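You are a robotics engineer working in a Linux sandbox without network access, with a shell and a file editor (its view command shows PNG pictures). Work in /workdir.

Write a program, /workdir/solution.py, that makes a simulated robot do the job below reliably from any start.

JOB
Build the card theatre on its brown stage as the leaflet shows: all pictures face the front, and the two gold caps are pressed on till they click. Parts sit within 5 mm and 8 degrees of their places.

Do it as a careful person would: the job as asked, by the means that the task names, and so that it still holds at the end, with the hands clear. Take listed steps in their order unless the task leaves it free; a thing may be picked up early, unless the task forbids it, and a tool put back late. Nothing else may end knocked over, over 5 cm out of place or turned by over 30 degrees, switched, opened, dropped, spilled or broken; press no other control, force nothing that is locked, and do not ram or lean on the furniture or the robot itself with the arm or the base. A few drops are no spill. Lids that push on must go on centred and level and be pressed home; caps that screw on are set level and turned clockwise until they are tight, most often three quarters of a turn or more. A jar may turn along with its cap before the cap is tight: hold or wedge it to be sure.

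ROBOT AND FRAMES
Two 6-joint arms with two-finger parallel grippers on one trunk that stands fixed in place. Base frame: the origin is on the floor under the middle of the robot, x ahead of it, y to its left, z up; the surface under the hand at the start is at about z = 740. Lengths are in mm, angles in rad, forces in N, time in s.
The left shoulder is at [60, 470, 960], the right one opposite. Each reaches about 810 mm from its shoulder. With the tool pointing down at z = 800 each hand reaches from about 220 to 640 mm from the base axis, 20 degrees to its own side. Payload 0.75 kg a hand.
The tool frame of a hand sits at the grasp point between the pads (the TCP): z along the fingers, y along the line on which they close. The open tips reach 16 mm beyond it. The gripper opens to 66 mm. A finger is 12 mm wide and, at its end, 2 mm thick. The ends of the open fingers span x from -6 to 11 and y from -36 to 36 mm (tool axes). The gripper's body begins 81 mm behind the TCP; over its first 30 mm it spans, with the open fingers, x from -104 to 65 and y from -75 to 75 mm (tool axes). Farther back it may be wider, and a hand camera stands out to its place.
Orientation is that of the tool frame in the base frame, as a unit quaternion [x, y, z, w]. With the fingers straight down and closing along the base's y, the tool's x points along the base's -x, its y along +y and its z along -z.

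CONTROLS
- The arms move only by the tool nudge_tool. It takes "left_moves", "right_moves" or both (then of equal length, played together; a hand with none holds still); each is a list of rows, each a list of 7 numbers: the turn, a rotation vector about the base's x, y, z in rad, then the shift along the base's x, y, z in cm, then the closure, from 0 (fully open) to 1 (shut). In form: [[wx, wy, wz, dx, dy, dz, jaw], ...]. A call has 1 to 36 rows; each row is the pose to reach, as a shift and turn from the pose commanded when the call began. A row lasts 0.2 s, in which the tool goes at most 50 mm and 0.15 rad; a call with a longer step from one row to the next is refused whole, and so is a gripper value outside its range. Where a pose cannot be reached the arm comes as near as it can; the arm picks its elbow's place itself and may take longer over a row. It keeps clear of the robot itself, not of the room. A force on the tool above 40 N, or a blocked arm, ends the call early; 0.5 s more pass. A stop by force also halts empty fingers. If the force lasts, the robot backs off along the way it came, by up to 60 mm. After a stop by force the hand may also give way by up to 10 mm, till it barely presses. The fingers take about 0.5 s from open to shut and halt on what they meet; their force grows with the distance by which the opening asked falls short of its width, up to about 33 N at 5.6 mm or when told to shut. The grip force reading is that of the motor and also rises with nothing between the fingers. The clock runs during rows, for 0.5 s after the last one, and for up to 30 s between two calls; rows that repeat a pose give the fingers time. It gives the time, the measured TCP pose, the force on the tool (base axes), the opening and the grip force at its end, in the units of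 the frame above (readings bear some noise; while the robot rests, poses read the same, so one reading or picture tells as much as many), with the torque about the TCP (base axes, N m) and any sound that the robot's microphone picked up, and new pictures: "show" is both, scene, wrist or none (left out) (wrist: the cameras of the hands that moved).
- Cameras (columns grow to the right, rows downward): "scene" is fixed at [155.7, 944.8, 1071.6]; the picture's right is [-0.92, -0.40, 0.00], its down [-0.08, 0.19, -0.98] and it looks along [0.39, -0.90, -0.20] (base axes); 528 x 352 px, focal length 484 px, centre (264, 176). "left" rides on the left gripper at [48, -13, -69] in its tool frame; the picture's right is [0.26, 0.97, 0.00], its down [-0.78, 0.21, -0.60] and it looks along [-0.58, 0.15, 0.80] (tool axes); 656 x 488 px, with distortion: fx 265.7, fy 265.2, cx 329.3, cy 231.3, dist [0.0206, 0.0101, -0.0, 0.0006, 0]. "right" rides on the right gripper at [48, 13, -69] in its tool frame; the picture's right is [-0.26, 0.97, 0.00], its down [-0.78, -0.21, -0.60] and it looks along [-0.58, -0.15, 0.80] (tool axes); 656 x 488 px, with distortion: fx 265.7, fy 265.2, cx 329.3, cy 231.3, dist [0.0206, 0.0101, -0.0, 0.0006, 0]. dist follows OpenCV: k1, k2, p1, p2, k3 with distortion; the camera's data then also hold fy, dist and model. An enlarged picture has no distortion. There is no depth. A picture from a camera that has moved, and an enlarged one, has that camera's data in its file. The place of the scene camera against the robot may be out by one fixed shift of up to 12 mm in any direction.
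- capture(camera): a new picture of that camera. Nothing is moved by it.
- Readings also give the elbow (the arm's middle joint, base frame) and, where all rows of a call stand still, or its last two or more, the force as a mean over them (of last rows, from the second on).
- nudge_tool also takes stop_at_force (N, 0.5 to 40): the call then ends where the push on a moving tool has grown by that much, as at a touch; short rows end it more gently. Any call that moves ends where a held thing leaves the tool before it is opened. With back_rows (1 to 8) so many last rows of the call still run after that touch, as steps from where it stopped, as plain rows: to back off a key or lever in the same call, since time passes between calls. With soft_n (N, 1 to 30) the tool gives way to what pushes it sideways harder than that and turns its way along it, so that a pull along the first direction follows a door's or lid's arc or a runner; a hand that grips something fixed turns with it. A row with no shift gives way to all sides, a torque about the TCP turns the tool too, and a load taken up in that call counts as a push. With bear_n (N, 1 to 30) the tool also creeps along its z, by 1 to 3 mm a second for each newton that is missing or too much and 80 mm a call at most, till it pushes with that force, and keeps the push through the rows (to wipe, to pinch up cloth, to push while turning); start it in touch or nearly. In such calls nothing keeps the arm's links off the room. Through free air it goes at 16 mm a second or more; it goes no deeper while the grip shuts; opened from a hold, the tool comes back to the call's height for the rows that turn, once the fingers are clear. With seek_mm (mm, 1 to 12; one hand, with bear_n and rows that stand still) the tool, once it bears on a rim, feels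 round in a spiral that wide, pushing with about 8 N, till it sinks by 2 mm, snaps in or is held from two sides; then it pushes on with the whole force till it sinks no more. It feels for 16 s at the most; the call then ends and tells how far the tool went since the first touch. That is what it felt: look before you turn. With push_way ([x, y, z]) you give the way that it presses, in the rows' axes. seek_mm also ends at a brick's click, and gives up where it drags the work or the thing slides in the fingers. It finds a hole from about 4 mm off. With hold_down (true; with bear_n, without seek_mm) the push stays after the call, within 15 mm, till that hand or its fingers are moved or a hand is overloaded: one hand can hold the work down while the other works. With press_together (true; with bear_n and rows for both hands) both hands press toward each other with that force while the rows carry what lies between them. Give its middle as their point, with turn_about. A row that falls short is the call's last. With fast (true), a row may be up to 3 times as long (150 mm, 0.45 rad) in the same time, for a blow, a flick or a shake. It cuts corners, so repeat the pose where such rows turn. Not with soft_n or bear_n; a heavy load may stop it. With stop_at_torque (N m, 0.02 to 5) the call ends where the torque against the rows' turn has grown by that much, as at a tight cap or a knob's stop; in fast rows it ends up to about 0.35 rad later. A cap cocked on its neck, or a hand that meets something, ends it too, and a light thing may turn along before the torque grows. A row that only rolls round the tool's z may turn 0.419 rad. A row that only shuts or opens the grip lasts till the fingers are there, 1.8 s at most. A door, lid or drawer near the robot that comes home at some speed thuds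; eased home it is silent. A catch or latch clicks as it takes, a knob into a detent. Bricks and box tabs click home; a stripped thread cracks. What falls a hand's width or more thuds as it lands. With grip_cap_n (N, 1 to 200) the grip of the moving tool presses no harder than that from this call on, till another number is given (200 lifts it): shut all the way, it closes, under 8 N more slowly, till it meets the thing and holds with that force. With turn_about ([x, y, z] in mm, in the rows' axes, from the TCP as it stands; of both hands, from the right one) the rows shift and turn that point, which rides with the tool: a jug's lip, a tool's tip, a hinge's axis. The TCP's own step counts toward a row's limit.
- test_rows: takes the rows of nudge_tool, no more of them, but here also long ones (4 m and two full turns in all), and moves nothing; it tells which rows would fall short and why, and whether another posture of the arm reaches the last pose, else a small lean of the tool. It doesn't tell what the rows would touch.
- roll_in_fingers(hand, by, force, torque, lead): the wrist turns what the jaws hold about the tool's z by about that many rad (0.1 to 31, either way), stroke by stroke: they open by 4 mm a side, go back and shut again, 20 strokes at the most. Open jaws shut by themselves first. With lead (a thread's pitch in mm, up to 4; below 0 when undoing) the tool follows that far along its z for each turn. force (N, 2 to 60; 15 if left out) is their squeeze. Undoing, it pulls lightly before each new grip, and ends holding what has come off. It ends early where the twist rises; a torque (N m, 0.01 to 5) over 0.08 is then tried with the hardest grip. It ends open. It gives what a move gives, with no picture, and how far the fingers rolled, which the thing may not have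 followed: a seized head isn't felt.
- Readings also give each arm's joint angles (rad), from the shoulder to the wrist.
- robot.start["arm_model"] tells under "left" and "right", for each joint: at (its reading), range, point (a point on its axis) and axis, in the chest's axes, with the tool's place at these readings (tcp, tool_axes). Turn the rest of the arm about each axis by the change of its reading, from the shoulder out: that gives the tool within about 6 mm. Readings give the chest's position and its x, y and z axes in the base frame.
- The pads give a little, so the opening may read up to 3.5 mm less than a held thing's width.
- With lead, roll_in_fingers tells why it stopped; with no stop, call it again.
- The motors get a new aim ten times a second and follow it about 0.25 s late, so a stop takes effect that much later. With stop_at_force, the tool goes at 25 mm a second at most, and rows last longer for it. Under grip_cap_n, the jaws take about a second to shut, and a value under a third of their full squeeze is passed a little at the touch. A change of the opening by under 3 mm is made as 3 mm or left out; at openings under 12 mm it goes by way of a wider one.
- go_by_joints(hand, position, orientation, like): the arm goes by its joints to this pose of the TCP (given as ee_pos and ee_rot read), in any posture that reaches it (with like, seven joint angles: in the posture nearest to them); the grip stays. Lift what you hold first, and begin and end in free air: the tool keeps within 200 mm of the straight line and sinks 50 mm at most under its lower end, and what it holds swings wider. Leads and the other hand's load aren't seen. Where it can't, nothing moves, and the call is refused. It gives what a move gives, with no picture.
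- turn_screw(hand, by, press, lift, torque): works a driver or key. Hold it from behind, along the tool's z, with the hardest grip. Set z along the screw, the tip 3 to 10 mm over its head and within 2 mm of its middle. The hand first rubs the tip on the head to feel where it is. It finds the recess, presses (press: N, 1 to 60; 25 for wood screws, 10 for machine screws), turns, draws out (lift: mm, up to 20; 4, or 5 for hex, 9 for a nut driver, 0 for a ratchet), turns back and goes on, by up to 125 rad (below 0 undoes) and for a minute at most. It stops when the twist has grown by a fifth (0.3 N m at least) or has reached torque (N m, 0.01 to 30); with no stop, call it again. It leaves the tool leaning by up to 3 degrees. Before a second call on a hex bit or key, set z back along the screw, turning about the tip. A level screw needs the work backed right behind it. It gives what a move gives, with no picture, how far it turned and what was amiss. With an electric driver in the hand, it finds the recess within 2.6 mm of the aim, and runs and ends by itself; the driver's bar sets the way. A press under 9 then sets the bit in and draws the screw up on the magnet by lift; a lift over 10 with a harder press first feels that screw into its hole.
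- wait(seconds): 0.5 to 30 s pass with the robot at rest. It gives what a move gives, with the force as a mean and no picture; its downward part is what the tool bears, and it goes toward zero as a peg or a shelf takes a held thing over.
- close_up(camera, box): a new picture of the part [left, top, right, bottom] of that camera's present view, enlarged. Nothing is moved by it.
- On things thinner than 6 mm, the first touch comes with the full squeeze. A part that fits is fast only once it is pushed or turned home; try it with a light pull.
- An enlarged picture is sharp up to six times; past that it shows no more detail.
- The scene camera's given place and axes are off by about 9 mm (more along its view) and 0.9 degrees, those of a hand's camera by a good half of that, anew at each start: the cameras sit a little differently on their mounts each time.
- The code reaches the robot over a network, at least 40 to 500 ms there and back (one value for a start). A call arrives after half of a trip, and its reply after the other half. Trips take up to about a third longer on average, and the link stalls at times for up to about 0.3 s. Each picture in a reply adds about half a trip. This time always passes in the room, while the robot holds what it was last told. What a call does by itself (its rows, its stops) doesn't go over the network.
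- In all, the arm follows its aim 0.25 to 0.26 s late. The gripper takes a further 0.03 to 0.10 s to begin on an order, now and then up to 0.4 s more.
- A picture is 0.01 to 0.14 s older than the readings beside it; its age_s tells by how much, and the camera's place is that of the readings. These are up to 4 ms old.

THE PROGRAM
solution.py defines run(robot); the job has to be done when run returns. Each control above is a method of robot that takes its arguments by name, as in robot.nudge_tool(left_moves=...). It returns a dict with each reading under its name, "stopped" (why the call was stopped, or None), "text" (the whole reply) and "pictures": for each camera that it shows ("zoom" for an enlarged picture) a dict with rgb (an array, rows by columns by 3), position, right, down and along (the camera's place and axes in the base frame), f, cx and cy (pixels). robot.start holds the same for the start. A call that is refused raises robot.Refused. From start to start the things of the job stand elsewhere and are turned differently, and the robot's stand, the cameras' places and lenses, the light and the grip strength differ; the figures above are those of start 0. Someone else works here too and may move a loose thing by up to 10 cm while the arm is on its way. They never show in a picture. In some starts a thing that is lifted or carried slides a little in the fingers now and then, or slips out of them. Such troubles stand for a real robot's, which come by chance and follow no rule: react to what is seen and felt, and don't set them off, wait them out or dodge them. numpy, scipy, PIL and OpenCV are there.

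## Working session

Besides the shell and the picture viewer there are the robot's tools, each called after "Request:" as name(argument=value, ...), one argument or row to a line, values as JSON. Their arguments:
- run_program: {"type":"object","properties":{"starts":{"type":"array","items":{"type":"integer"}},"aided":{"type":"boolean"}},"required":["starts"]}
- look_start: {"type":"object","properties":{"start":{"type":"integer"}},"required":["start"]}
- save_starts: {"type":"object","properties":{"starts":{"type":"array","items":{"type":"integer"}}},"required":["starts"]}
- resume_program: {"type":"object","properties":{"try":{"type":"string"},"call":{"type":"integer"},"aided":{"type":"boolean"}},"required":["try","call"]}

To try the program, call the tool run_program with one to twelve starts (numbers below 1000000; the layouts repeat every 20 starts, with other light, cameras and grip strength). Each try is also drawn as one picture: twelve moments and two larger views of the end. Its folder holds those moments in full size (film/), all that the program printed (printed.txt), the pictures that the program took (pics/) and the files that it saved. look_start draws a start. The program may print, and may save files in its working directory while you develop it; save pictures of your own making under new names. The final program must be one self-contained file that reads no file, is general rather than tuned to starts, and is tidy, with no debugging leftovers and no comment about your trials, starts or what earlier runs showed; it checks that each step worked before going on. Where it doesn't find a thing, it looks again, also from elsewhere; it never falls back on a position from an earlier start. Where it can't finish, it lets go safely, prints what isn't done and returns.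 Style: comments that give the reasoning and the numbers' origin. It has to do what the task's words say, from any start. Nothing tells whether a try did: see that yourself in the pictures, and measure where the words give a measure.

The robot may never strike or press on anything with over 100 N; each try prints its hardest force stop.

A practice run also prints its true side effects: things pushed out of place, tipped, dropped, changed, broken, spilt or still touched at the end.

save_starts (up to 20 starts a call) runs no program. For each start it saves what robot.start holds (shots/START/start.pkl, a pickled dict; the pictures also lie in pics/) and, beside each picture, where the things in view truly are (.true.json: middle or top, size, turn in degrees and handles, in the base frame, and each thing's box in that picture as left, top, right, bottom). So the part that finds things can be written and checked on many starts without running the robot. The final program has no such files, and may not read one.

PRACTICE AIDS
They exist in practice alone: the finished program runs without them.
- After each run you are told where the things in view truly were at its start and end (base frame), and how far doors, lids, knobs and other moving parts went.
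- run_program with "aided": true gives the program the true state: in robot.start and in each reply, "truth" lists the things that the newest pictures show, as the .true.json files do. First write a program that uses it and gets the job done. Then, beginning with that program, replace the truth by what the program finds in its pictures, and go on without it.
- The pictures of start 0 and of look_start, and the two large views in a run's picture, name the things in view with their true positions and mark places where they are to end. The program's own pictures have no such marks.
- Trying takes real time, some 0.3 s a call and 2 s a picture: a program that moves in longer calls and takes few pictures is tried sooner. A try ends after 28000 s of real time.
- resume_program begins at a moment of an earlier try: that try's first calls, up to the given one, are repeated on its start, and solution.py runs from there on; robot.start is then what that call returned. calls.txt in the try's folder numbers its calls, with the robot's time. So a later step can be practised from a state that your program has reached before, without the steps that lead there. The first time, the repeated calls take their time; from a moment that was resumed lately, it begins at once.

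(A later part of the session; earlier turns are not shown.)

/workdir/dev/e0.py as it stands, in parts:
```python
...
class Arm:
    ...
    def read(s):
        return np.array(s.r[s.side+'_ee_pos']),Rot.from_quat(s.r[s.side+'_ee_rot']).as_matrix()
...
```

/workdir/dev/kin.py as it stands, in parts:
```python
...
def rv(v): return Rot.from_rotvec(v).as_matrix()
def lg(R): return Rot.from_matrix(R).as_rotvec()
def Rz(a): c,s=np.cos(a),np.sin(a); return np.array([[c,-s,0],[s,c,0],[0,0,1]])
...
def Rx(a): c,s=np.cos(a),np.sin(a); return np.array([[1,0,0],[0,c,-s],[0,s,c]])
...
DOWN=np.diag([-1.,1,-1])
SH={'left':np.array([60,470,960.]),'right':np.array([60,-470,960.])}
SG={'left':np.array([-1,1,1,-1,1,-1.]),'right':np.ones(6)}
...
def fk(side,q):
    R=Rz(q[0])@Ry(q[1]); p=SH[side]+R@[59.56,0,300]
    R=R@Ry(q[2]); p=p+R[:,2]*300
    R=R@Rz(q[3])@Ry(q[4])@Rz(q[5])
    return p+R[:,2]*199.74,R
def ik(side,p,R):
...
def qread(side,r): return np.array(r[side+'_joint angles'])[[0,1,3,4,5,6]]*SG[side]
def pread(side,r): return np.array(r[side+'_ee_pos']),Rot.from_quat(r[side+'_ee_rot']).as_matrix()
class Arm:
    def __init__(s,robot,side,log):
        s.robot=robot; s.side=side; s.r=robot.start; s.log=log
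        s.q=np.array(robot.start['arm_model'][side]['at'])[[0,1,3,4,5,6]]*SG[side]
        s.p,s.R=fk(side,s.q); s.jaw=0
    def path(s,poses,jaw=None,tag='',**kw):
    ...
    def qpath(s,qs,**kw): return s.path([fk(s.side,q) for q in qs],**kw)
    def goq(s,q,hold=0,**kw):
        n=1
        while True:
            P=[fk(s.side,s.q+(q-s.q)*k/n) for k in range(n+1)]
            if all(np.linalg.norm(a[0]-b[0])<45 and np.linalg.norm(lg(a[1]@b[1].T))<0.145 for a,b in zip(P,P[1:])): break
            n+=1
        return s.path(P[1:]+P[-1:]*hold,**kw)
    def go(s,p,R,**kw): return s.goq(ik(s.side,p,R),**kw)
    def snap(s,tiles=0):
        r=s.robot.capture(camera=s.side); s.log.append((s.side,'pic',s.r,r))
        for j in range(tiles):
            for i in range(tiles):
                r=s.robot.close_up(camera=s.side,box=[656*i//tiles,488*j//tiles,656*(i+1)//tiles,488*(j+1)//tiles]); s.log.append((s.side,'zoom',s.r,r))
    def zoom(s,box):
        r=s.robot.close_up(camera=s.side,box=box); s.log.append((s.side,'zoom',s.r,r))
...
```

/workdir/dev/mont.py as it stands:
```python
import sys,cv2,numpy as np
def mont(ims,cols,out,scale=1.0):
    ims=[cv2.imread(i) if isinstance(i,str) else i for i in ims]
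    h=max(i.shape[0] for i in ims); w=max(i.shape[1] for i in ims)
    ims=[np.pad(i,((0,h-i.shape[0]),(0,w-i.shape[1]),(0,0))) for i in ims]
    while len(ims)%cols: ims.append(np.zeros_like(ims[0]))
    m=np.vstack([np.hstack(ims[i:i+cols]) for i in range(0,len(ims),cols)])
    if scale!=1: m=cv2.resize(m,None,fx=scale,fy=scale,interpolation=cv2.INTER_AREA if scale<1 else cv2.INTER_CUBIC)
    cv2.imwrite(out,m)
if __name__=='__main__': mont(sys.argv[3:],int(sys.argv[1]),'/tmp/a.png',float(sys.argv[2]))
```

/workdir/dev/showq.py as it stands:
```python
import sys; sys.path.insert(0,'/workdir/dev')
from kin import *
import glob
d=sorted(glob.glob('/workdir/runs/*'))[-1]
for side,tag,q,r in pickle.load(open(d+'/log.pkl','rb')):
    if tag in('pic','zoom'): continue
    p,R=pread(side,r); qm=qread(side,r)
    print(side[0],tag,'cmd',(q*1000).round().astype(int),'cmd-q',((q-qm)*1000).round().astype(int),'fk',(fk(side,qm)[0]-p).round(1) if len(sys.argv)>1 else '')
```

```bash
cd /workdir && cat > /tmp/a.py <<'E'
import sys; sys.path.insert(0,'/workdir/dev')
from kin import *
l=pickle.load(open('runs/007_start6/log.pkl','rb'))
def jac(side,q):
    p,R=fk(side,q); J=np.zeros((6,6))
    for i in range(6):
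        d=np.zeros(6); d[i]=1e-5; a,B=fk(side,q+d); J[:3,i]=(a-p)/1e-2; J[3:,i]=lg(B@R.T)/1e-5
    return J
for side,tag,q,r in l[42:]:
    p,R=pread(side,r); qm=qread(side,r); pc,Rc=fk(side,q)
    tau=jac(side,qm).T@np.r_[r[side+'_wrist_force'],r[side+'_moment']]
    print(tag,r['t'],(fk(side,qm)[0]-p).round(1),(p-pc).round(1),(lg(fk(side,qm)[1]@Rc.T)*1000).round().astype(int),tau.round(2))
for s in range(0,20,3):
    d=pickle.load(open(f'shots/{s}/start.pkl','rb'))
    for side in SH: 
        q=np.array(d['arm_model'][side]['at'])[[0,1,3,4,5,6]]*SG[side]
        p,R=fk(side,q); print(p,(lg(R@DOWN.T)*1000).round(1),(q/(2*np.pi/4096)).round(2))
E
python3 /tmp/a.py
```

```text
go 80.1 [-0.1  0.7  0.8] [-4.2 -2.1 -4.3] [-36  -3   5] [ 1.37  1.7   3.53 -0.21  2.4  -0.11]
wait 81.9 [ 0.7  0.2 -0.3] [-3.6 -1.5 -4.2] [-34   0   2] [ 0.96  0.94  3.19 -0.25  2.34 -0.09]
wait 84.7 [ 0.3  0.2 -0. ] [-3.2 -1.4 -3.9] [-34   0   2] [ 1.01  1.13  2.95 -0.19  2.07 -0.08]
wait 89.6 [-0.2  0.  -0.3] [-2.5 -1.1 -3.9] [-34   0   2] [ 1.38  0.52  2.1   0.03  1.63 -0.1 ]
wait 98.5 [ 0.5 -0.7  0.5] [-2.  -0.9 -4. ] [-33   0  -2] [ 0.55  0.26  1.29 -0.07  1.02 -0.03]
tri 99.6 [ 0.3 -0.2 -0.1] [ 1.2 -1.8 -0.1] [-27  -8  -3] [ 0.32 -0.73  0.4  -0.09  0.68 -0.13]
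tri 100.6 [ 0.2 -0.3 -0.3] [ 3.  -2.   1.5] [-29 -16  -8] [-0.5  -1.73 -1.35 -0.06 -0.47 -0.08]
tri 101.9 [ 0.2 -0.3  0.3] [ 1.1 -2.7  0.1] [-29  -6  -7] [ 0.17  0.02  1.32 -0.18  1.11 -0.06]
tri 102.9 [ 0.2 -0.1  0.4] [ 3.  -2.5  1.8] [-22 -14  -7] [-0.58 -1.1  -0.93 -0.13 -0.39 -0.09]
tri 104.0 [-0.3  0.2 -0.1] [ 2.2 -2.3  1.3] [-26 -13  -4] [-0.19 -0.75  0.01 -0.18  0.28 -0.13]
tri 105.0 [-0.5  0.2 -0.4] [ 2.3 -3.3  1.5] [-31 -15   2] [ 0.24 -2.02 -1.81  0.26 -0.62 -0.13]
tri 106.1 [ 0.  -0.5  0.2] [-1.8 -0.4 -2. ] [-29   0  -3] [-0.41 -1.21 -1.66  0.19 -0.89  0.04]
tri 107.2 [ 0.5 -0.1  0.5] [-5.7 -0.8 -5.5] [-39  13  -3] [0.78 0.66 2.37 0.   1.78 0.08]
tri 108.2 [-0.   0.5  0.6] [-5.8 -0.4 -8.9] [-38  13  -2] [-0.06  0.21  0.47  0.05  0.35  0.11]
tri 109.4 [0.4 0.1 0.6] [ -6.6  -0.7 -11.3] [-44  18  -3] [ 0.44  1.54  2.13 -0.08  1.17  0.09]
tri 110.5 [-0.1  0.2  0.6] [ -5.7   0.  -13.6] [-38  19  -3] [-0.36  0.87 -0.37  0.02 -0.69  0.11]
tri 111.5 [ 0.2 -0.2 -0.3] [ -7.4   0.  -14.3] [-46  28  -3] [0.94 2.13 2.04 0.01 0.82 0.06]
tri 112.6 [-0.4 -0.1 -0.7] [ -6.3   0.2 -17.3] [-45  27  -3] [ 0.44  1.61 -0.01  0.21 -0.65  0.13]
tri 113.7 [0.3 0.2 1. ] [ -5.8   0.6 -17.6] [-47  24  -7] [-0.32  0.82 -1.2   0.15 -1.38  0.12]
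tri 114.7 [0.  0.2 0.5] [ -5.2  -0.2 -18.8] [-43  30 -10] [-0.29  1.3  -0.11  0.04 -0.61  0.13]
tri 115.8 [-0.4  0.5 -0.3] [ -6.7  -0.2 -20.7] [-53  32  -2] [ 0.14  2.82  1.62 -0.06  0.22  0.12]
tri 116.8 [-0.3  0.6  0.8] [ -5.3  -1.  -19.7] [-51  31  -4] [0.41 1.95 1.23 0.01 0.22 0.09]
tri 117.8 [-0.2 -0.  -0.3] [ -5.6  -0.2 -19.2] [-48  31  -4] [-0.27  2.    0.6  -0.09 -0.3   0.1 ]
tri 118.9 [-0.  -0.  -0.4] [ -5.4   0.2 -19.4] [-43  31  -5] [ 0.08  2.02  0.73 -0.   -0.23  0.09]
tri 120.2 [0.3 0.6 1.2] [ -2.1  -2.4 -15.7] [-43  15  -5] [-0.12  1.46  1.21 -0.23  0.41 -0.07]
tri 121.2 [0.2 0.  0.5] [  1.5  -3.  -11. ] [-38   4 -10] [-0.15 -0.03 -2.73  0.15 -2.31 -0.07]
tri 122.3 [0.3 0.  0.6] [ 2.1 -2.9 -7.6] [-37  -3  -8] [-0.36 -0.53 -1.37 -0.07 -0.99 -0.08]
tri 123.3 [0.3 0.1 0.5] [ 1.5 -3.2 -6.1] [-34  -1  -7] [-0.36 -0.41 -0.56 -0.13 -0.36 -0.11]
tri 124.3 [-0.1  0.2  0.5] [ 2.2 -3.  -3.4] [-28  -6  -3] [-0.93 -1.88 -2.51 -0.08 -1.42 -0.12]
tri 125.4 [ 0.  -0.2  0.3] [ 2.1 -3.4 -2.7] [-30  -5 -12] [-0.36 -0.57  0.18 -0.18  0.35 -0.08]
tri 126.5 [ 0.3 -0.2  0. ] [ 1.8 -4.  -0.3] [-31  -5  -9] [ 0.27  0.45  1.69 -0.24  1.24 -0.06]
tri 127.5 [-0.   0.4  0.2] [ 2.4 -2.6  2. ] [-23 -14  -4] [-0.61 -1.46 -1.28 -0.12 -0.48 -0.13]
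tri 128.6 [-0.2  0.6  0.3] [ 2.4 -3.   2. ] [-28 -14  -2] [-0.03 -1.38 -0.9   0.01 -0.16 -0.11]
tri 129.6 [ 0.   0.1 -0. ] [ 2.  -3.6  0.6] [-28 -10  -6] [ 0.24 -0.68  0.39 -0.07  0.61 -0.07]
tri 130.8 [-0.3  0.2 -0. ] [ 2.  -2.8  1.9] [-26  -8  -9] [ 0.59 -0.73  0.34  0.11  0.63 -0.07]
tri 131.8 [-0.1  0.4 -0.3] [ 2.2 -2.6  3.1] [-27 -12  -5] [-0.03 -1.18 -0.8   0.03 -0.19 -0.09]
tri 132.9 [-0.1 -0.1 -0.7] [ 2.4 -2.6  1.6] [-31 -14  -1] [-0.22 -1.36 -0.71 -0.05 -0.05 -0.1 ]
dither 137.3 [-0.1 -0.1 -0.4] [ 0.3 -1.6 -8.8] [-31   4  -9] [-0.79  0.07 -1.93 -0.02 -1.78  0.01]
dither 141.8 [ 0.1 -0.4  0.3] [ -3.8  -0.9 -10.4] [-38  12  -4] [ 0.08  0.78  0.52 -0.02  0.12  0.01]
dither 146.2 [-0.2  0.5 -0.2] [-1.6 -3.1 -9.4] [-39   9  -8] [-0.15  0.72  1.12 -0.22  0.59 -0.03]
dither 150.7 [-0.5 -0.2 -0.9] [-0.2 -0.4 -4.2] [-31   2  -7] [-0.   -0.96 -1.73  0.27 -1.03  0.07]
go 153.9 [-0.3  0.2 -0.3] [ 2.   1.7 -4.3] [  2  11 -14] [-0.36 -0.09 -2.85 -0.04 -2.2   0.08]
[ 401.21  261.68 1045.35] [10.5 20.4 -2.3] [-356.81   99.21  930.14   -1.02 1033.56 -355.33]
[341.1  -83.31 967.09] [-17.1  13.8   6.2] [613.95 295.02 809.53   0.68 957.78 609.85]
[ 371.34  190.91 1012.86] [14.8 17.4 -4. ] [-476.27  144.15  938.78   -0.34  979.97 -473.66]
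[ 333.73 -114.48 1046.73] [-16.   14.2   6.1] [ 595.85  215.61  760.49    0.91 1085.78  591.98]
[ 330.24  125.35 1001.4 ] [17.  13.4 -4.5] [-590.51  191.03  895.88   -0.    975.19 -587.55]
[ 322.19 -144.51 1002.93] [-14.6  13.6   5.3] [581.52 144.84 959.49   0.91 956.64 577.99]
[ 280.56   69.54 1044.84] [19.3 12.3 -4.7] [-695.41  238.25  730.     -0.91 1094.66 -692.45]
[ 302.7  -183.15 1097.83] [-15.3  14.1   5.2] [ 565.93   51.43  878.48    0.57 1131.63  562.63]
[318.31 722.64 978.69] [-18.   20.9   2. ] [ 504.15   38.23 1156.44    1.14  871.31  502.56]
[ 326.7  -133.12 1027.48] [-15.9  14.2   5.2] [ 587.09  167.94  872.91    0.8  1021.04  583.68]
[ 266.17  115.72 1084.08] [17.8 11.8 -4. ] [-680.05  128.11  806.12   -0.8  1127.65 -677.54]
[ 263.46 -119.66 1075.35] [-17.7  10.5   4.2] [ 680.96  113.78  845.03    0.11 1102.62  678.23]
[ 324.25  140.92 1028.44] [17.5 13.9 -3.8] [-583.    150.64  895.66    0.11 1016.26 -580.5 ]
[ 337.59 -101.13 1024.82] [-17.9  14.5   6.1] [ 603.25  247.13  759.81    0.46 1056.08  599.26]
```

```bash
cd /workdir && python3 - <<'E'
s=open('dev/kin.py').read()
s=s.replace("s.p,s.R=fk(side,s.q); s.jaw=0","s.p,s.R=fk(side,s.q-[0,0.008,0.014,0,0,0])[0],DOWN; s.q=ik(side,s.p,s.R); s.jaw=0")
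open('dev/kin.py','w').write(s)
E
cat dev/kin.py > solution.py; cat >> solution.py <<'E'
def main(robot,log):
    L=Arm(robot,'left',log); R=Arm(robot,'right',log)
    for A,sg in((R,-1),):
        A.qpath([A.q],tag='zero')
        A.go([480,sg*60,900],Rx(-sg*25*D)@Rz(sg*90*D)@DOWN,jaw=1,tag='go')
        for i in range(3): A.qpath([A.q],tag='zero')
        for j in (5,4,3,0):
            e=np.zeros(6); e[j]=0.003
            for k in [1]*8+[-1]*8:
                A.qpath([A.q+k*e],tag='j%d'%j)
        for j in (2,):
            e=np.zeros(6); e[j]=0.003
            for k in [1]*8+[-1]*8:
                A.qpath([A.q+k*e]*4,tag='j%d'%j)
E
```

```text
(no output)
```

Request:
run_program(
  starts=[6],
  aided=true,
)

```text
start 6: the program ran to its end; ended at 102 s after 85 calls; force stops 0; side effects: none; picture: runs/008_start6/film.png
truly, at the start (base frame, mm): blue waves card middle [390.0, 302.0, 775.0], turned -90.0 degrees; teal waves card middle [390.0, -227.0, 779.0], turned -90.0 degrees; duck figure middle [390.0, 189.0, 790.0], turned -90.0 degrees; frog figure middle [390.0, -307.0, 787.0], turned -90.0 degrees; boat figure middle [390.0, -367.0, 797.0], turned -90.0 degrees; reeds card middle [445.0, 197.0, 800.0], turned -90.0 degrees; reeds card middle [445.0, -227.0, 800.0], turned -90.0 degrees; blossom tree middle [443.0, 297.0, 808.0], turned -90.0 degrees; autumn tree middle [443.0, -327.0, 808.0], turned -90.0 degrees; backdrop middle [608.0, 257.0, 827.0], turned -90.0 degrees; curtain arch middle [613.0, -287.0, 827.0], turned -90.0 degrees; roof rail middle [500.0, 257.0, 773.0], turned -90.0 degrees; roof rail middle [500.0, -287.0, 773.0], turned -90.0 degrees; purple bunting card middle [555.0, 257.0, 779.0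], turned -90.0 degrees; cream bunting card middle [555.0, -287.0, 779.0], turned -90.0 degrees; footlight cap middle [375.0, 69.0, 765.0], turned -90.0 degrees
truly, at the end (base frame, mm): blue waves card middle [390.0, 302.0, 775.0], turned -90.0 degrees; teal waves card middle [390.0, -227.0, 779.0], turned -90.0 degrees; duck figure middle [390.0, 189.0, 790.0], turned -90.0 degrees; reeds card middle [445.0, 197.0, 800.0], turned -90.0 degrees; reeds card middle [445.0, -227.0, 800.0], turned -90.0 degrees; blossom tree middle [443.0, 297.0, 808.0], turned -90.0 degrees; autumn tree middle [443.0, -327.0, 808.0], turned -90.0 degrees; backdrop middle [608.0, 257.0, 827.0], turned -90.0 degrees; curtain arch middle [613.0, -287.0, 827.0], turned -90.0 degrees; roof rail middle [500.0, 257.0, 773.0], turned -90.0 degrees; roof rail middle [500.0, -287.0, 773.0], turned -90.0 degrees; purple bunting card middle [555.0, 257.0, 779.0], turned -90.0 degrees; cream bunting card middle [555.0, -287.0, 779.0], turned -90.0 degrees; footlight cap middle [375.0, 69.0, 765.0], turned -90.0 degrees; footlight cap middle [375.0, -99.0, 765.0], turned -90.0 degrees; theatre stage middle [515.0, -15.0, 765.0], turned -90.0 degrees
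```

```bash
cd /workdir && python3 dev/showq.py | sed 's/cmd \[[^]]*\]//'
```

```text
r zero  cmd-q [  1  -6 -15  -2   6   6] fk 
r go  cmd-q [ -8   4 -38  12   6   9] fk 
r zero  cmd-q [ -8   2 -34  11   6   9] fk 
r zero  cmd-q [ -6   2 -34  11   6   9] fk 
r zero  cmd-q [ -6   2 -34  11   8   9] fk 
r j5  cmd-q [ -6   2 -33  11   8  12] fk 
r j5  cmd-q [ -6   1 -33  11   8   5] fk 
r j5  cmd-q [ -6   1 -31  11   8   8] fk 
r j5  cmd-q [ -6  -1 -27  11   5  11] fk 
r j5  cmd-q [ -6  -3 -26  11   3   3] fk 
r j5  cmd-q [ -6  -3 -26  11   3   6] fk 
r j5  cmd-q [ -6  -3 -26  11   3   9] fk 
r j5  cmd-q [ -6  -3 -24  11   6   3] fk 
r j5  cmd-q [ -6  -3 -24   7   3   2] fk 
r j5  cmd-q [ -6  -3 -24   7   3  -1] fk 
r j5  cmd-q [ -6  -5 -24   7   8   0] fk 
r j5  cmd-q [ -6  -5 -24   7   8  -3] fk 
r j5  cmd-q [ -4  -5 -24   7   8  -6] fk 
r j5  cmd-q [ -4  -5 -24   4  12   5] fk 
r j5  cmd-q [ -4  -5 -24   4  10   2] fk 
r j5  cmd-q [ -4  -5 -24   2  10  -1] fk 
r j4  cmd-q [ -4  -5 -24   6   2  -1] fk 
r j4  cmd-q [ -4  -5 -24   6   7   2] fk 
r j4  cmd-q [ -4  -5 -24   2   7   4] fk 
r j4  cmd-q [ -4  -5 -21   4   1   6] fk 
r j4  cmd-q [ -4  -5 -21   6   4   6] fk 
r j4  cmd-q [ -4  -5 -21   6   7   6] fk 
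r j4  cmd-q [ -4  -6 -21   7   8   6] fk 
r j4  cmd-q [ -4  -6 -21   7  11   6] fk 
r j4  cmd-q [ -4  -6 -21   7   8   6] fk 
r j4  cmd-q [ -4  -6 -21   7   3   6] fk 
r j4  cmd-q [ -4  -6 -21   7   6   6] fk 
r j4  cmd-q [ -4  -6 -21   7   4   6] fk 
r j4  cmd-q [ -4  -6 -21   7   0   4] fk 
r j4  cmd-q [ -2  -6 -21   7   2   4] fk 
r j4  cmd-q [ -2  -6 -21   7  -3   4] fk 
r j4  cmd-q [ -2  -6 -21   7   1   4] fk 
r j3  cmd-q [ -2  -6 -21  10   1   4] fk 
r j3  cmd-q [ -2  -6 -21   5   3   4] fk 
r j3  cmd-q [ -2  -6 -21   6   3   4] fk 
r j3  cmd-q [ -2  -6 -21   9   3   4] fk 
r j3  cmd-q [ -2  -6 -21  12   3   4] fk 
r j3  cmd-q [ -2  -6 -19   6   3   4] fk 
r j3  cmd-q [ -2  -6 -21   7   6   4] fk 
r j3  cmd-q [ -2  -6 -21  10   6   4] fk 
r j3  cmd-q [ -2  -6 -21   7   6   4] fk 
r j3  cmd-q [ -2  -6 -21   4   6   4] fk 
r j3  cmd-q [ -2  -6 -21   7   6   4] fk 
r j3  cmd-q [ -2  -6 -21   4   6   4] fk 
r j3  cmd-q [ -2  -6 -21   1   8   4] fk 
r j3  cmd-q [ -2  -6 -22   3  10   4] fk 
r j3  cmd-q [ -2  -6 -22   0  10   4] fk 
r j3  cmd-q [ -2  -6 -22   2  10   4] fk 
r j0  cmd-q [  1  -6 -22   2  10   4] fk 
r j0  cmd-q [  4  -8 -19   6  -2   4] fk 
r j0  cmd-q [  5  -8 -19   6   3   4] fk 
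r j0  cmd-q [  6  -8 -19   4   3   4] fk 
r j0  cmd-q [  7  -8 -19   2   1   4] fk 
r j0  cmd-q [  5  -8 -19   2   6   4] fk 
r j0  cmd-q [  5  -8 -19   2   8   4] fk 
r j0  cmd-q [  4  -8 -19   6   1   4] fk 
r j0  cmd-q [  1  -8 -19   6   1   4] fk 
r j0  cmd-q [ -2  -8 -19   6  -1   4] fk 
r j0  cmd-q [ -5  -8 -19   7   1   4] fk 
r j0  cmd-q [ -6  -8 -19   7   1   4] fk 
r j0  cmd-q [ -7  -8 -17   7   1   4] fk 
r j0  cmd-q [ -5  -8 -19   7   6   4] fk 
r j0  cmd-q [ -6  -8 -19   4   5   4] fk 
r j0  cmd-q [ -4  -8 -19   4   1   6] fk 
r j2  cmd-q [ -2  -8 -21   2   8   7] fk 
r j2  cmd-q [ -2  -8 -23   4   3   9] fk 
r j2  cmd-q [ -2  -8 -20   4   8   9] fk 
r j2  cmd-q [ -2  -8 -21   4  13   9] fk 
r j2  cmd-q [ -2  -8 -18   4  -2   9] fk 
r j2  cmd-q [ -2  -8 -15   4  -1   9] fk 
r j2  cmd-q [ -2  -8 -19   4   6   9] fk 
r j2  cmd-q [ -2  -8 -17   7   5   4] fk 
r j2  cmd-q [ -2  -8 -20   9   1   2] fk 
r j2  cmd-q [ -2  -8 -23   9  -1   2] fk 
r j2  cmd-q [ -2 -10 -21   9  -6   2] fk 
r j2  cmd-q [ -2 -10 -22   6   5   2] fk 
r j2  cmd-q [ -2 -10 -25   6   1   2] fk 
r j2  cmd-q [ -2 -10 -27   6   5   2] fk 
r j2  cmd-q [ -2 -10 -28   7   1   2] fk 
r j2  cmd-q [ -2 -10 -29   2   8   7] fk 
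```

```bash
cd /workdir && cat dev/kin.py > solution.py; cat >> solution.py <<'E'
def main(robot,log):
    L=Arm(robot,'left',log); R=Arm(robot,'right',log)
    def strip(A,cols=(0,1,2),rows=(0,)):
        robot.wait(seconds=2)
        A.snap()
        for j in rows:
          for i in cols: A.zoom([i*218,j*162,i*218+218,j*162+162])
    R.go([300,-450,1050],DOWN,jaw=1)
    L.go([400,0,1040],Rx(-12*D)@DOWN,jaw=1); strip(L)
    L.go([380,207,1100],DOWN,jaw=1); strip(L)
    L.go([400,-50,950],Rx(-15*D)@Rz(90*D)@DOWN,jaw=1); strip(L)
    L.go([400,-60,850],Rx(-15*D)@Rz(90*D)@DOWN,jaw=1); strip(L)
    L.go([400,50,920],Rx(-50*D)@Rz(90*D)@DOWN,jaw=1); strip(L)
    L.go([400,200,1050],Rz(90*D)@DOWN,jaw=1); strip(L)
    L.go([300,450,1050],DOWN,jaw=1)
    R.go([400,-80,1040],DOWN,jaw=1); strip(R)
    R.go([380,-337,1100],DOWN,jaw=1); strip(R)
    R.go([400,-330,1050],Rz(-90*D)@DOWN,jaw=1); strip(R)
    R.go([400,-80,950],Rx(15*D)@Rz(-90*D)@DOWN,jaw=1); strip(R)
    R.go([400,-180,940],Rx(50*D)@Rz(-90*D)@DOWN,jaw=1); strip(R)
E
```

```text
(no output)
```

Request:
run_program(
  starts=[9],
  aided=true,
)

```text
start 9: the program crashed; ended at 2 s after 1 calls; force stops 0; side effects: none; picture: runs/009_start9/film.png
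truly, at the start (base frame, mm): blue waves card middle [290.0, 252.0, 775.0], turned -90.0 degrees; teal waves card middle [290.0, -277.0, 779.0], turned -90.0 degrees; duck figure middle [290.0, 139.0, 790.0], turned -90.0 degrees; frog figure middle [290.0, -357.0, 787.0], turned -90.0 degrees; boat figure middle [290.0, -417.0, 797.0], turned -90.0 degrees; reeds card middle [345.0, 147.0, 800.0], turned -90.0 degrees; reeds card middle [345.0, -277.0, 800.0], turned -90.0 degrees; blossom tree middle [343.0, 247.0, 808.0], turned -90.0 degrees; autumn tree middle [343.0, -377.0, 808.0], turned -90.0 degrees; backdrop middle [508.0, 207.0, 827.0], turned -90.0 degrees; curtain arch middle [513.0, -337.0, 827.0], turned -90.0 degrees; roof rail middle [400.0, 207.0, 773.0], turned -90.0 degrees; roof rail middle [400.0, -337.0, 773.0], turned -90.0 degrees; purple bunting card middle [455.0, 207.0, 779.0], turned -90.0 degrees; cream bunting card middle [455.0, -337.0, 779.0], turned -90.0 degrees; footlight cap middle [270.0, -38.0, 765.0], turned -38.0 degrees
truly, at the end (base frame, mm): blue waves card middle [290.0, 252.0, 775.0], turned -90.0 degrees; teal waves card middle [290.0, -277.0, 779.0], turned -90.0 degrees; duck figure middle [290.0, 139.0, 790.0], turned -90.0 degrees; frog figure middle [290.0, -357.0, 787.0], turned -90.0 degrees; boat figure middle [290.0, -417.0, 797.0], turned -90.0 degrees; reeds card middle [345.0, 147.0, 800.0], turned -90.0 degrees; reeds card middle [345.0, -277.0, 800.0], turned -90.0 degrees; blossom tree middle [343.0, 247.0, 808.0], turned -90.0 degrees; autumn tree middle [343.0, -377.0, 808.0], turned -90.0 degrees; backdrop middle [508.0, 207.0, 827.0], turned -90.0 degrees; curtain arch middle [513.0, -337.0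, 827.0], turned -90.0 degrees; roof rail middle [400.0, 207.0, 773.0], turned -90.0 degrees; roof rail middle [400.0, -337.0, 773.0], turned -90.0 degrees; purple bunting card middle [455.0, 207.0, 779.0], turned -90.0 degrees; cream bunting card middle [455.0, -337.0, 779.0], turned -90.0 degrees; footlight cap middle [270.0, -38.0, 765.0], turned -38.0 degrees
Traceback (most recent call last):
  File "solution.py", line 64, in run
    try: main(robot,log)
         ~~~~^^^^^^^^^^^
  File "solution.py", line 74, in main
    L.go([400,0,1040],Rx(-12*D)@DOWN,jaw=1); strip(L)
    ~~~~^^^^^^^^^^^^^^^^^^^^^^^^^^^^^^^^^^^
  File "solution.py", line 54, in go
    def go(s,p,R,**kw): return s.goq(ik(s.side,p,R),**kw)
                               ~~~~~^^^^^^^^^^^^^^^^^^^^^
  File "solution.py", line 50, in goq
    P=[fk(s.side,s.q+(q-s.q)*k/n) for k in range(n+1)]
                      ~^~~~
TypeError: unsupported operand type(s) for -: 'NoneType' and 'float'
```

```bash
cd /workdir && python3 dev/mont.py 4 0.7 $(ls runs/009_start9/pics/*.png | grep -v 000_ | grep -v zoom)
```

```text
Traceback (most recent call last):
  File "/workdir/dev/mont.py", line 10, in <module>
    if __name__=='__main__': mont(sys.argv[3:],int(sys.argv[1]),'/tmp/a.png',float(sys.argv[2]))
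                             ~~~~^^^^^^^^^^^^^^^^^^^^^^^^^^^^^^^^^^^^^^^^^^^^^^^^^^^^^^^^^^^^^^^
  File "/workdir/dev/mont.py", line 4, in mont
    h=max(i.shape[0] for i in ims); w=max(i.shape[1] for i in ims)
ValueError: max() iterable argument is empty
```

View /tmp/a.png

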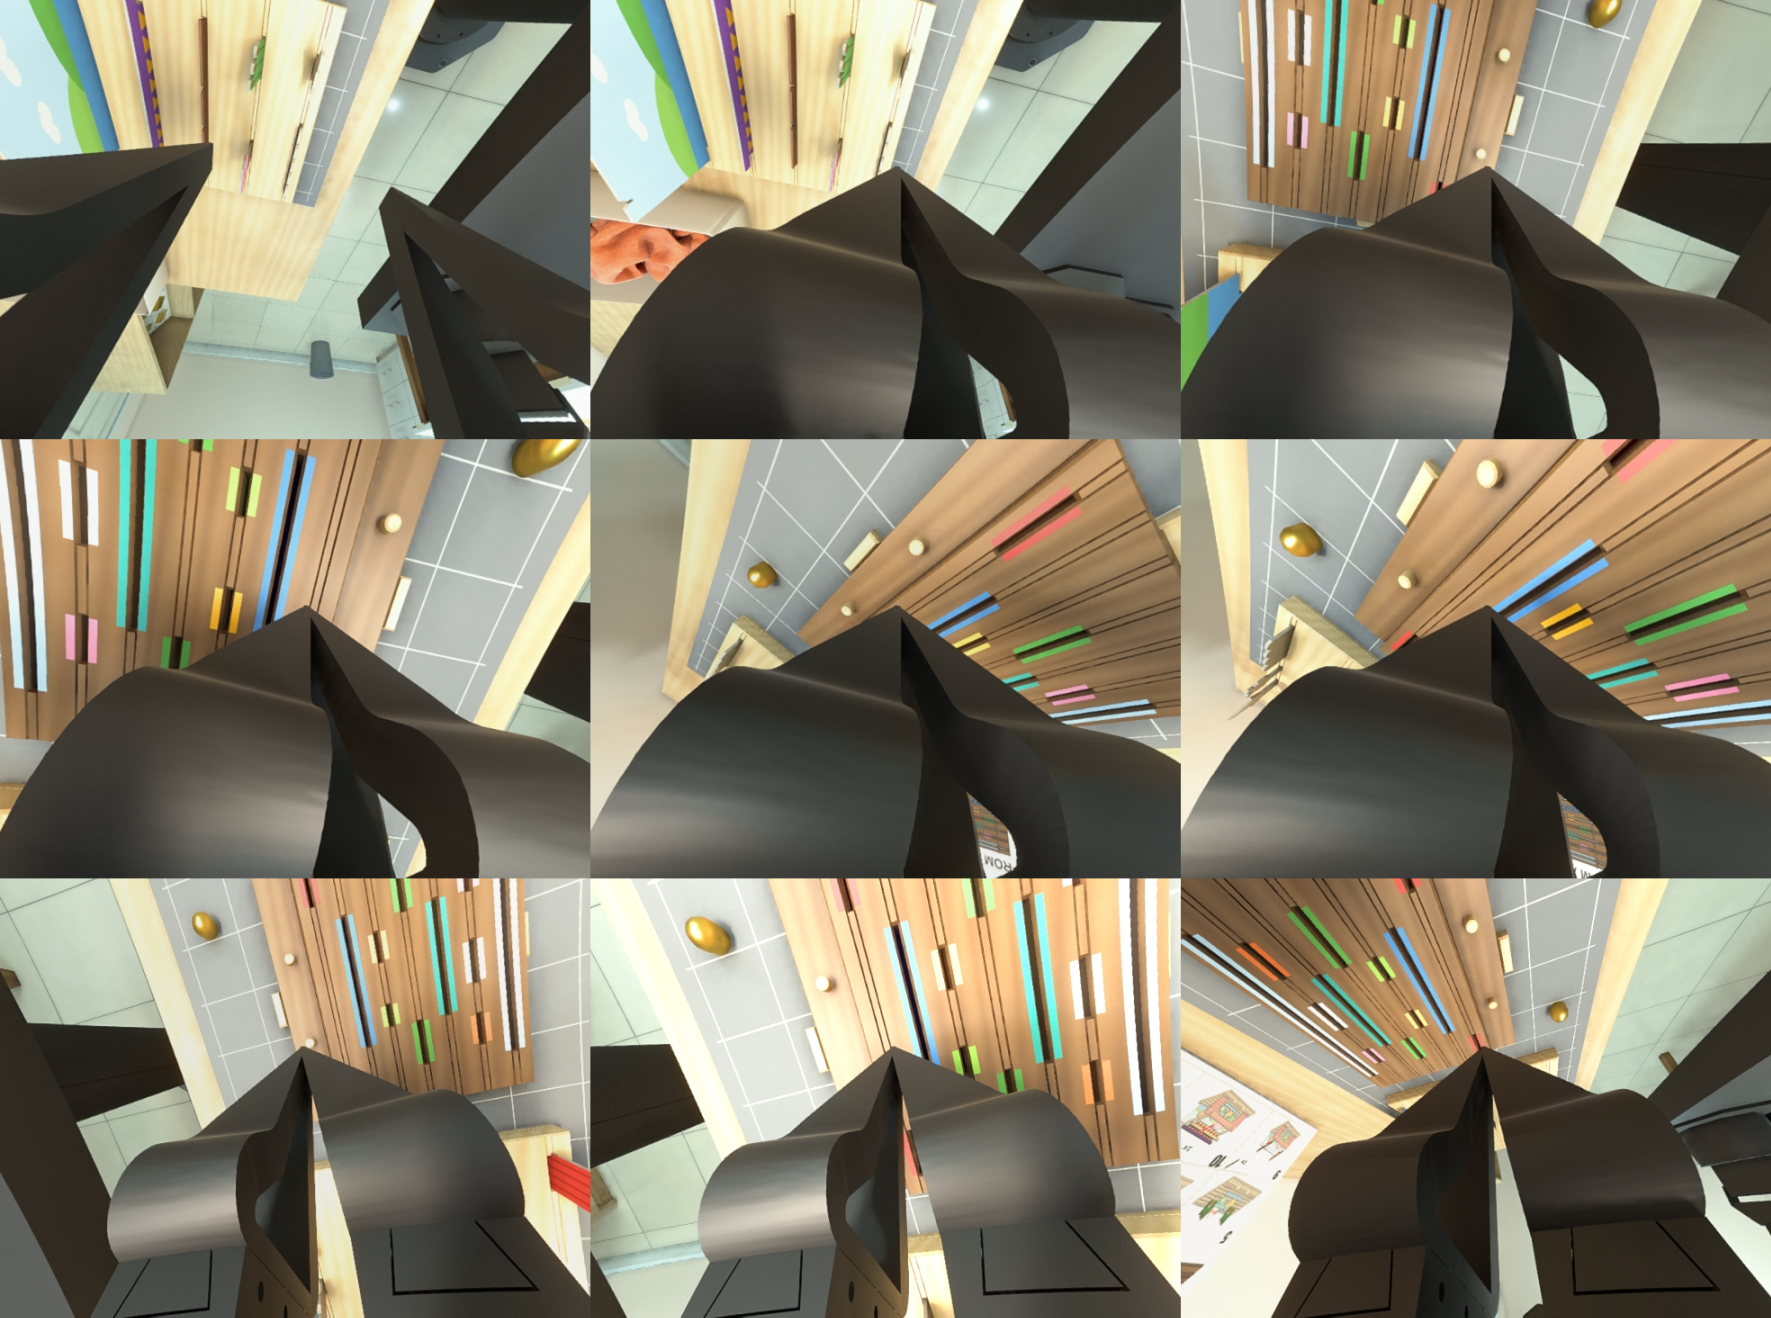

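```bash
cd /workdir && python3 - <<'E'
for f in ('dev/kin.py','solution.py'):
    s=open(f).read()
    s=s.replace("    def go(s,p,R,**kw): return s.goq(ik(s.side,p,R),**kw)","""    def go(s,p,R,**kw):
        p=np.array(p,float)
        while np.linalg.norm(p-R[:,2]*199.74-SH[s.side])>590:
            a=np.cross(R[:,2],p-SH[s.side]); R=rv(a/np.linalg.norm(a)*0.01)@R
        return s.goq(ik(s.side,p,R),**kw)""")
    open(f,'w').write(s)
E
rm /tmp/a.png
```

```text
(no output)
```

Request:
run_program(
  starts=[9],
  aided=true,
)

```text
start 9: the program ran to its end; ended at 78 s after 68 calls; force stops 0; side effects: none; picture: runs/010_start9/film.png
truly, at the start (base frame, mm): blue waves card middle [290.0, 252.0, 775.0], turned -90.0 degrees; teal waves card middle [290.0, -277.0, 779.0], turned -90.0 degrees; duck figure middle [290.0, 139.0, 790.0], turned -90.0 degrees; frog figure middle [290.0, -357.0, 787.0], turned -90.0 degrees; boat figure middle [290.0, -417.0, 797.0], turned -90.0 degrees; reeds card middle [345.0, 147.0, 800.0], turned -90.0 degrees; reeds card middle [345.0, -277.0, 800.0], turned -90.0 degrees; blossom tree middle [343.0, 247.0, 808.0], turned -90.0 degrees; autumn tree middle [343.0, -377.0, 808.0], turned -90.0 degrees; backdrop middle [508.0, 207.0, 827.0], turned -90.0 degrees; curtain arch middle [513.0, -337.0, 827.0], turned -90.0 degrees; roof rail middle [400.0, 207.0, 773.0], turned -90.0 degrees; roof rail middle [400.0, -337.0, 773.0], turned -90.0 degrees; purple bunting card middle [455.0, 207.0, 779.0], turned -90.0 degrees; cream bunting card middle [455.0, -337.0, 779.0], turned -90.0 degrees; footlight cap middle [270.0, -38.0, 765.0], turned -38.0 degrees
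truly, at the end (base frame, mm): blue waves card middle [290.0, 252.0, 775.0], turned -90.0 degrees; teal waves card middle [290.0, -277.0, 779.0], turned -90.0 degrees; duck figure middle [290.0, 139.0, 790.0], turned -90.0 degrees; boat figure middle [290.0, -417.0, 797.0], turned -90.0 degrees; reeds card middle [345.0, 147.0, 800.0], turned -90.0 degrees; reeds card middle [345.0, -277.0, 800.0], turned -90.0 degrees; blossom tree middle [343.0, 247.0, 808.0], turned -90.0 degrees; autumn tree middle [343.0, -377.0, 808.0], turned -90.0 degrees; backdrop middle [508.0, 207.0, 827.0], turned -90.0 degrees; curtain arch middle [513.0, -337.0, 827.0], turned -90.0 degrees; roof rail middle [400.0, 207.0, 773.0], turned -90.0 degrees; roof rail middle [400.0, -337.0, 773.0], turned -90.0 degrees; purple bunting card middle [455.0, 207.0, 779.0], turned -90.0 degrees; cream bunting card middle [455.0, -337.0, 779.0], turned -90.0 degrees; footlight cap middle [270.0, -38.0, 765.0], turned -38.0 degrees; theatre stage middle [415.0, -65.0, 765.0], turned -90.0 degrees
```

```bash
cd /workdir && ls runs/010_start9/pics/*.png | grep -v 000_ | grep -v zoom | xargs -n1 basename | tr '\n' ' '; python3 dev/mont.py 4 0.6 $(ls runs/010_start9/pics/*.png | grep -v 000_ | grep -v zoom)
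```

```text
005_left.png 012_left.png 019_left.png 026_left.png 033_left.png 040_left.png 048_right.png 055_right.png 062_right.png 069_right.png 076_right.png 
```

View /tmp/a.png

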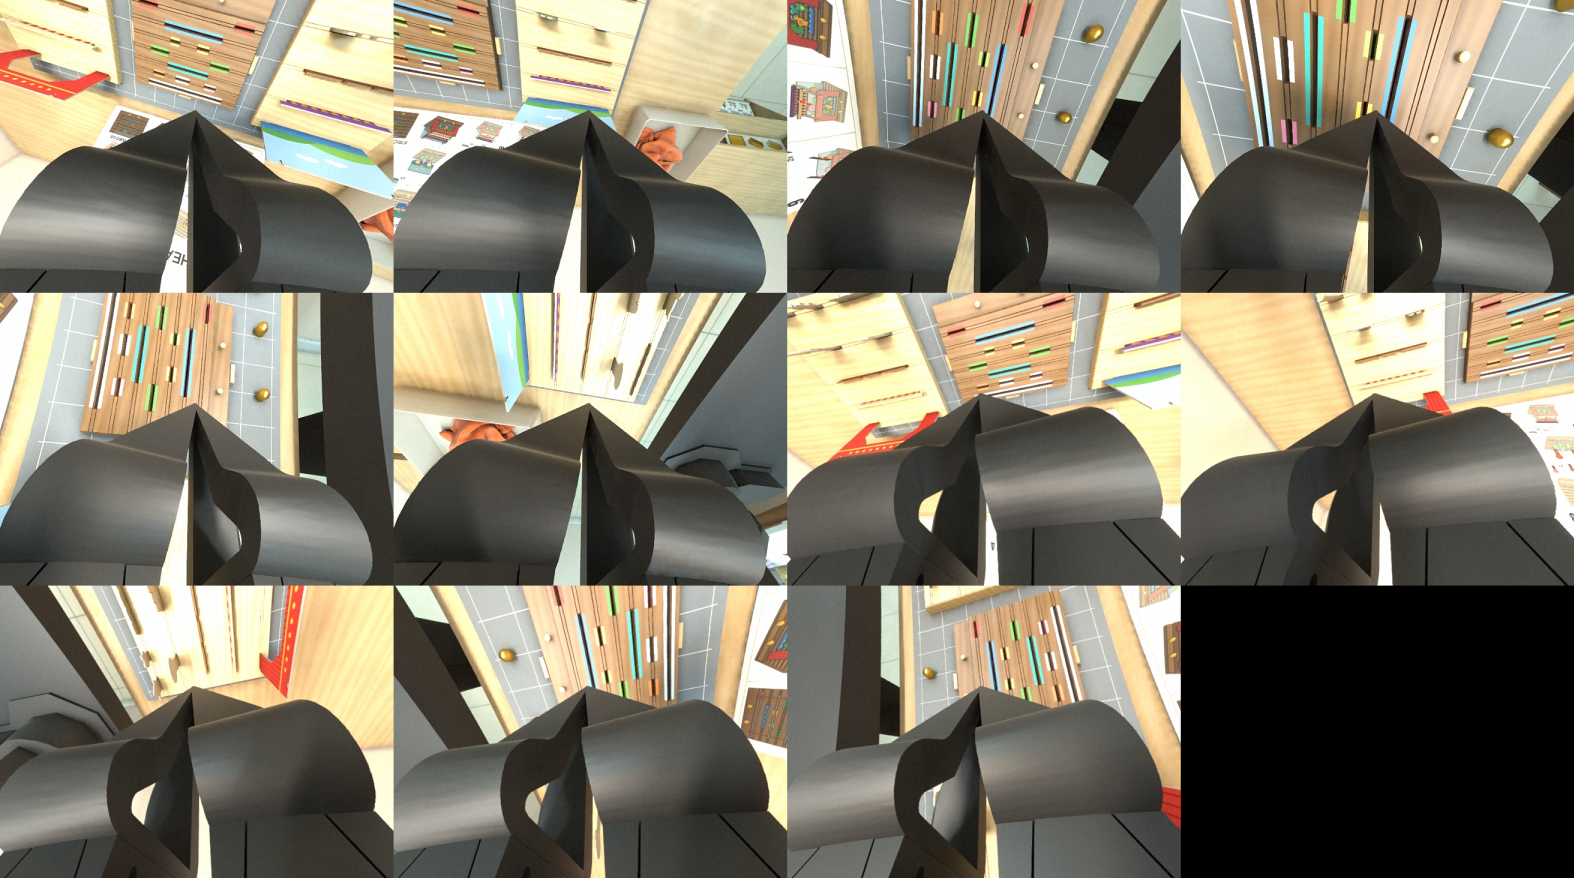

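```bash
cd /workdir && cat > dev/vis.py <<'E'
import sys; sys.path.insert(0,'/workdir/dev')
from kin import *
from mont import mont
import json,glob
def loadpic(f):
    j=json.load(open(f.replace('.png','.json'))); j['rgb']=cv2.imread(f)[:,:,::-1].copy(); return j
class Cam:
    def __init__(s,p,origin=(0,0,0)):
        s.img=p['rgb']; s.K=np.array([[p['f'],0,p['cx']-0.5],[0,p.get('fy',p['f']),p['cy']-0.5],[0,0,1.]]); s.d=np.array(p.get('dist',[0]*5),float)
        R=np.array([p['right'],p['down'],p['along']]).T; u,_,v=np.linalg.svd(R); s.R=u@v; s.p=np.array(p['position'])-origin
    def proj(s,P):
        P=np.asarray(P,float); c=(P-s.p)@s.R; x=c[...,0]/c[...,2]; y=c[...,1]/c[...,2]
        r2=x*x+y*y; k1,k2,p1,p2,k3=s.d; g=1+r2*(k1+r2*(k2+r2*k3))
        xd=x*g+2*p1*x*y+p2*(r2+2*x*x); yd=y*g+p1*(r2+2*y*y)+2*p2*x*y
        return np.stack([xd*s.K[0,0]+s.K[0,2],yd*s.K[1,1]+s.K[1,2]],-1)
    def ray(s,uv):
        n=cv2.undistortPoints(np.array(uv,float).reshape(-1,1,2),s.K,s.d).reshape(-1,2)
        return np.c_[n,np.ones(len(n))]@s.R.T
    def onz(s,uv,z,ax=2):
        r=s.ray(uv); return s.p+r*((z-s.p[ax])/r[:,ax])[:,None]
    def pnp(s,P,uv):
        rvec=lg(s.R.T); t=-s.R.T@s.p
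        ok,r,t=cv2.solvePnP(np.array(P,float),np.array(uv,float),s.K,s.d,rvec.reshape(3,1).copy(),t.reshape(3,1).copy(),True)
        s.R=rv(r.ravel()).T; s.p=-s.R@t.ravel()
        return s.proj(P)-uv
def rect(c,o,a,b,ra,rb,sc,tick=10):
    u=np.arange(ra[0],ra[1],1/sc); v=np.arange(rb[0],rb[1],1/sc)
    P=np.array(o)+u[None,:,None]*np.array(a)+v[:,None,None]*np.array(b)
    m=c.proj(P).astype(np.float32); im=cv2.remap(c.img[:,:,::-1],m[...,0],m[...,1],cv2.INTER_CUBIC)
    if tick:
      for x in range(int(np.ceil(ra[0]/tick))*tick,int(ra[1]),tick):
        X=int(round((x-ra[0])*sc)); cv2.line(im,(X,0),(X,8),(0,0,255)); 
        if x%(2*tick)==0: cv2.putText(im,str(x),(X-10,20),0,0.4,(0,0,255))
        for y in range(int(np.ceil(rb[0]/tick))*tick,int(rb[1]),tick):
            Y=int(round((y-rb[0])*sc)); cv2.circle(im,(X,Y),1,(255,0,255),-1)
      for y in range(int(np.ceil(rb[0]/tick))*tick,int(rb[1]),tick):
        Y=int(round((y-rb[0])*sc)); 
        if y%(2*tick)==0: cv2.putText(im,str(y),(2,Y+4),0,0.4,(0,0,255))
    return im
E
cat > /tmp/a.py <<'E'
import sys; sys.path.insert(0,'/workdir/dev')
from vis import *
# scene camera pose from the true boxes (start 6)
c=Cam(loadpic('runs/004_start6/pics/000_scene.png'),(500,-15,0))
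c=Cam(loadpic('runs/004_start6/pics/014_zoom.png'),(500,-15,0))
a=rect(c,[0,0,756],[0,1,0],[1,0,0],(-200,200),(-180,180),2.5)
c=Cam(loadpic('runs/004_start6/pics/016_zoom.png'),(500,-15,0))
b=rect(c,[0,0,756],[0,1,0],[1,0,0],(100,450),(-180,180),2.5)
cv2.imwrite('/tmp/a.png',np.hstack([a,b]))
E
python3 /tmp/a.py
```

```text
(no output)
```

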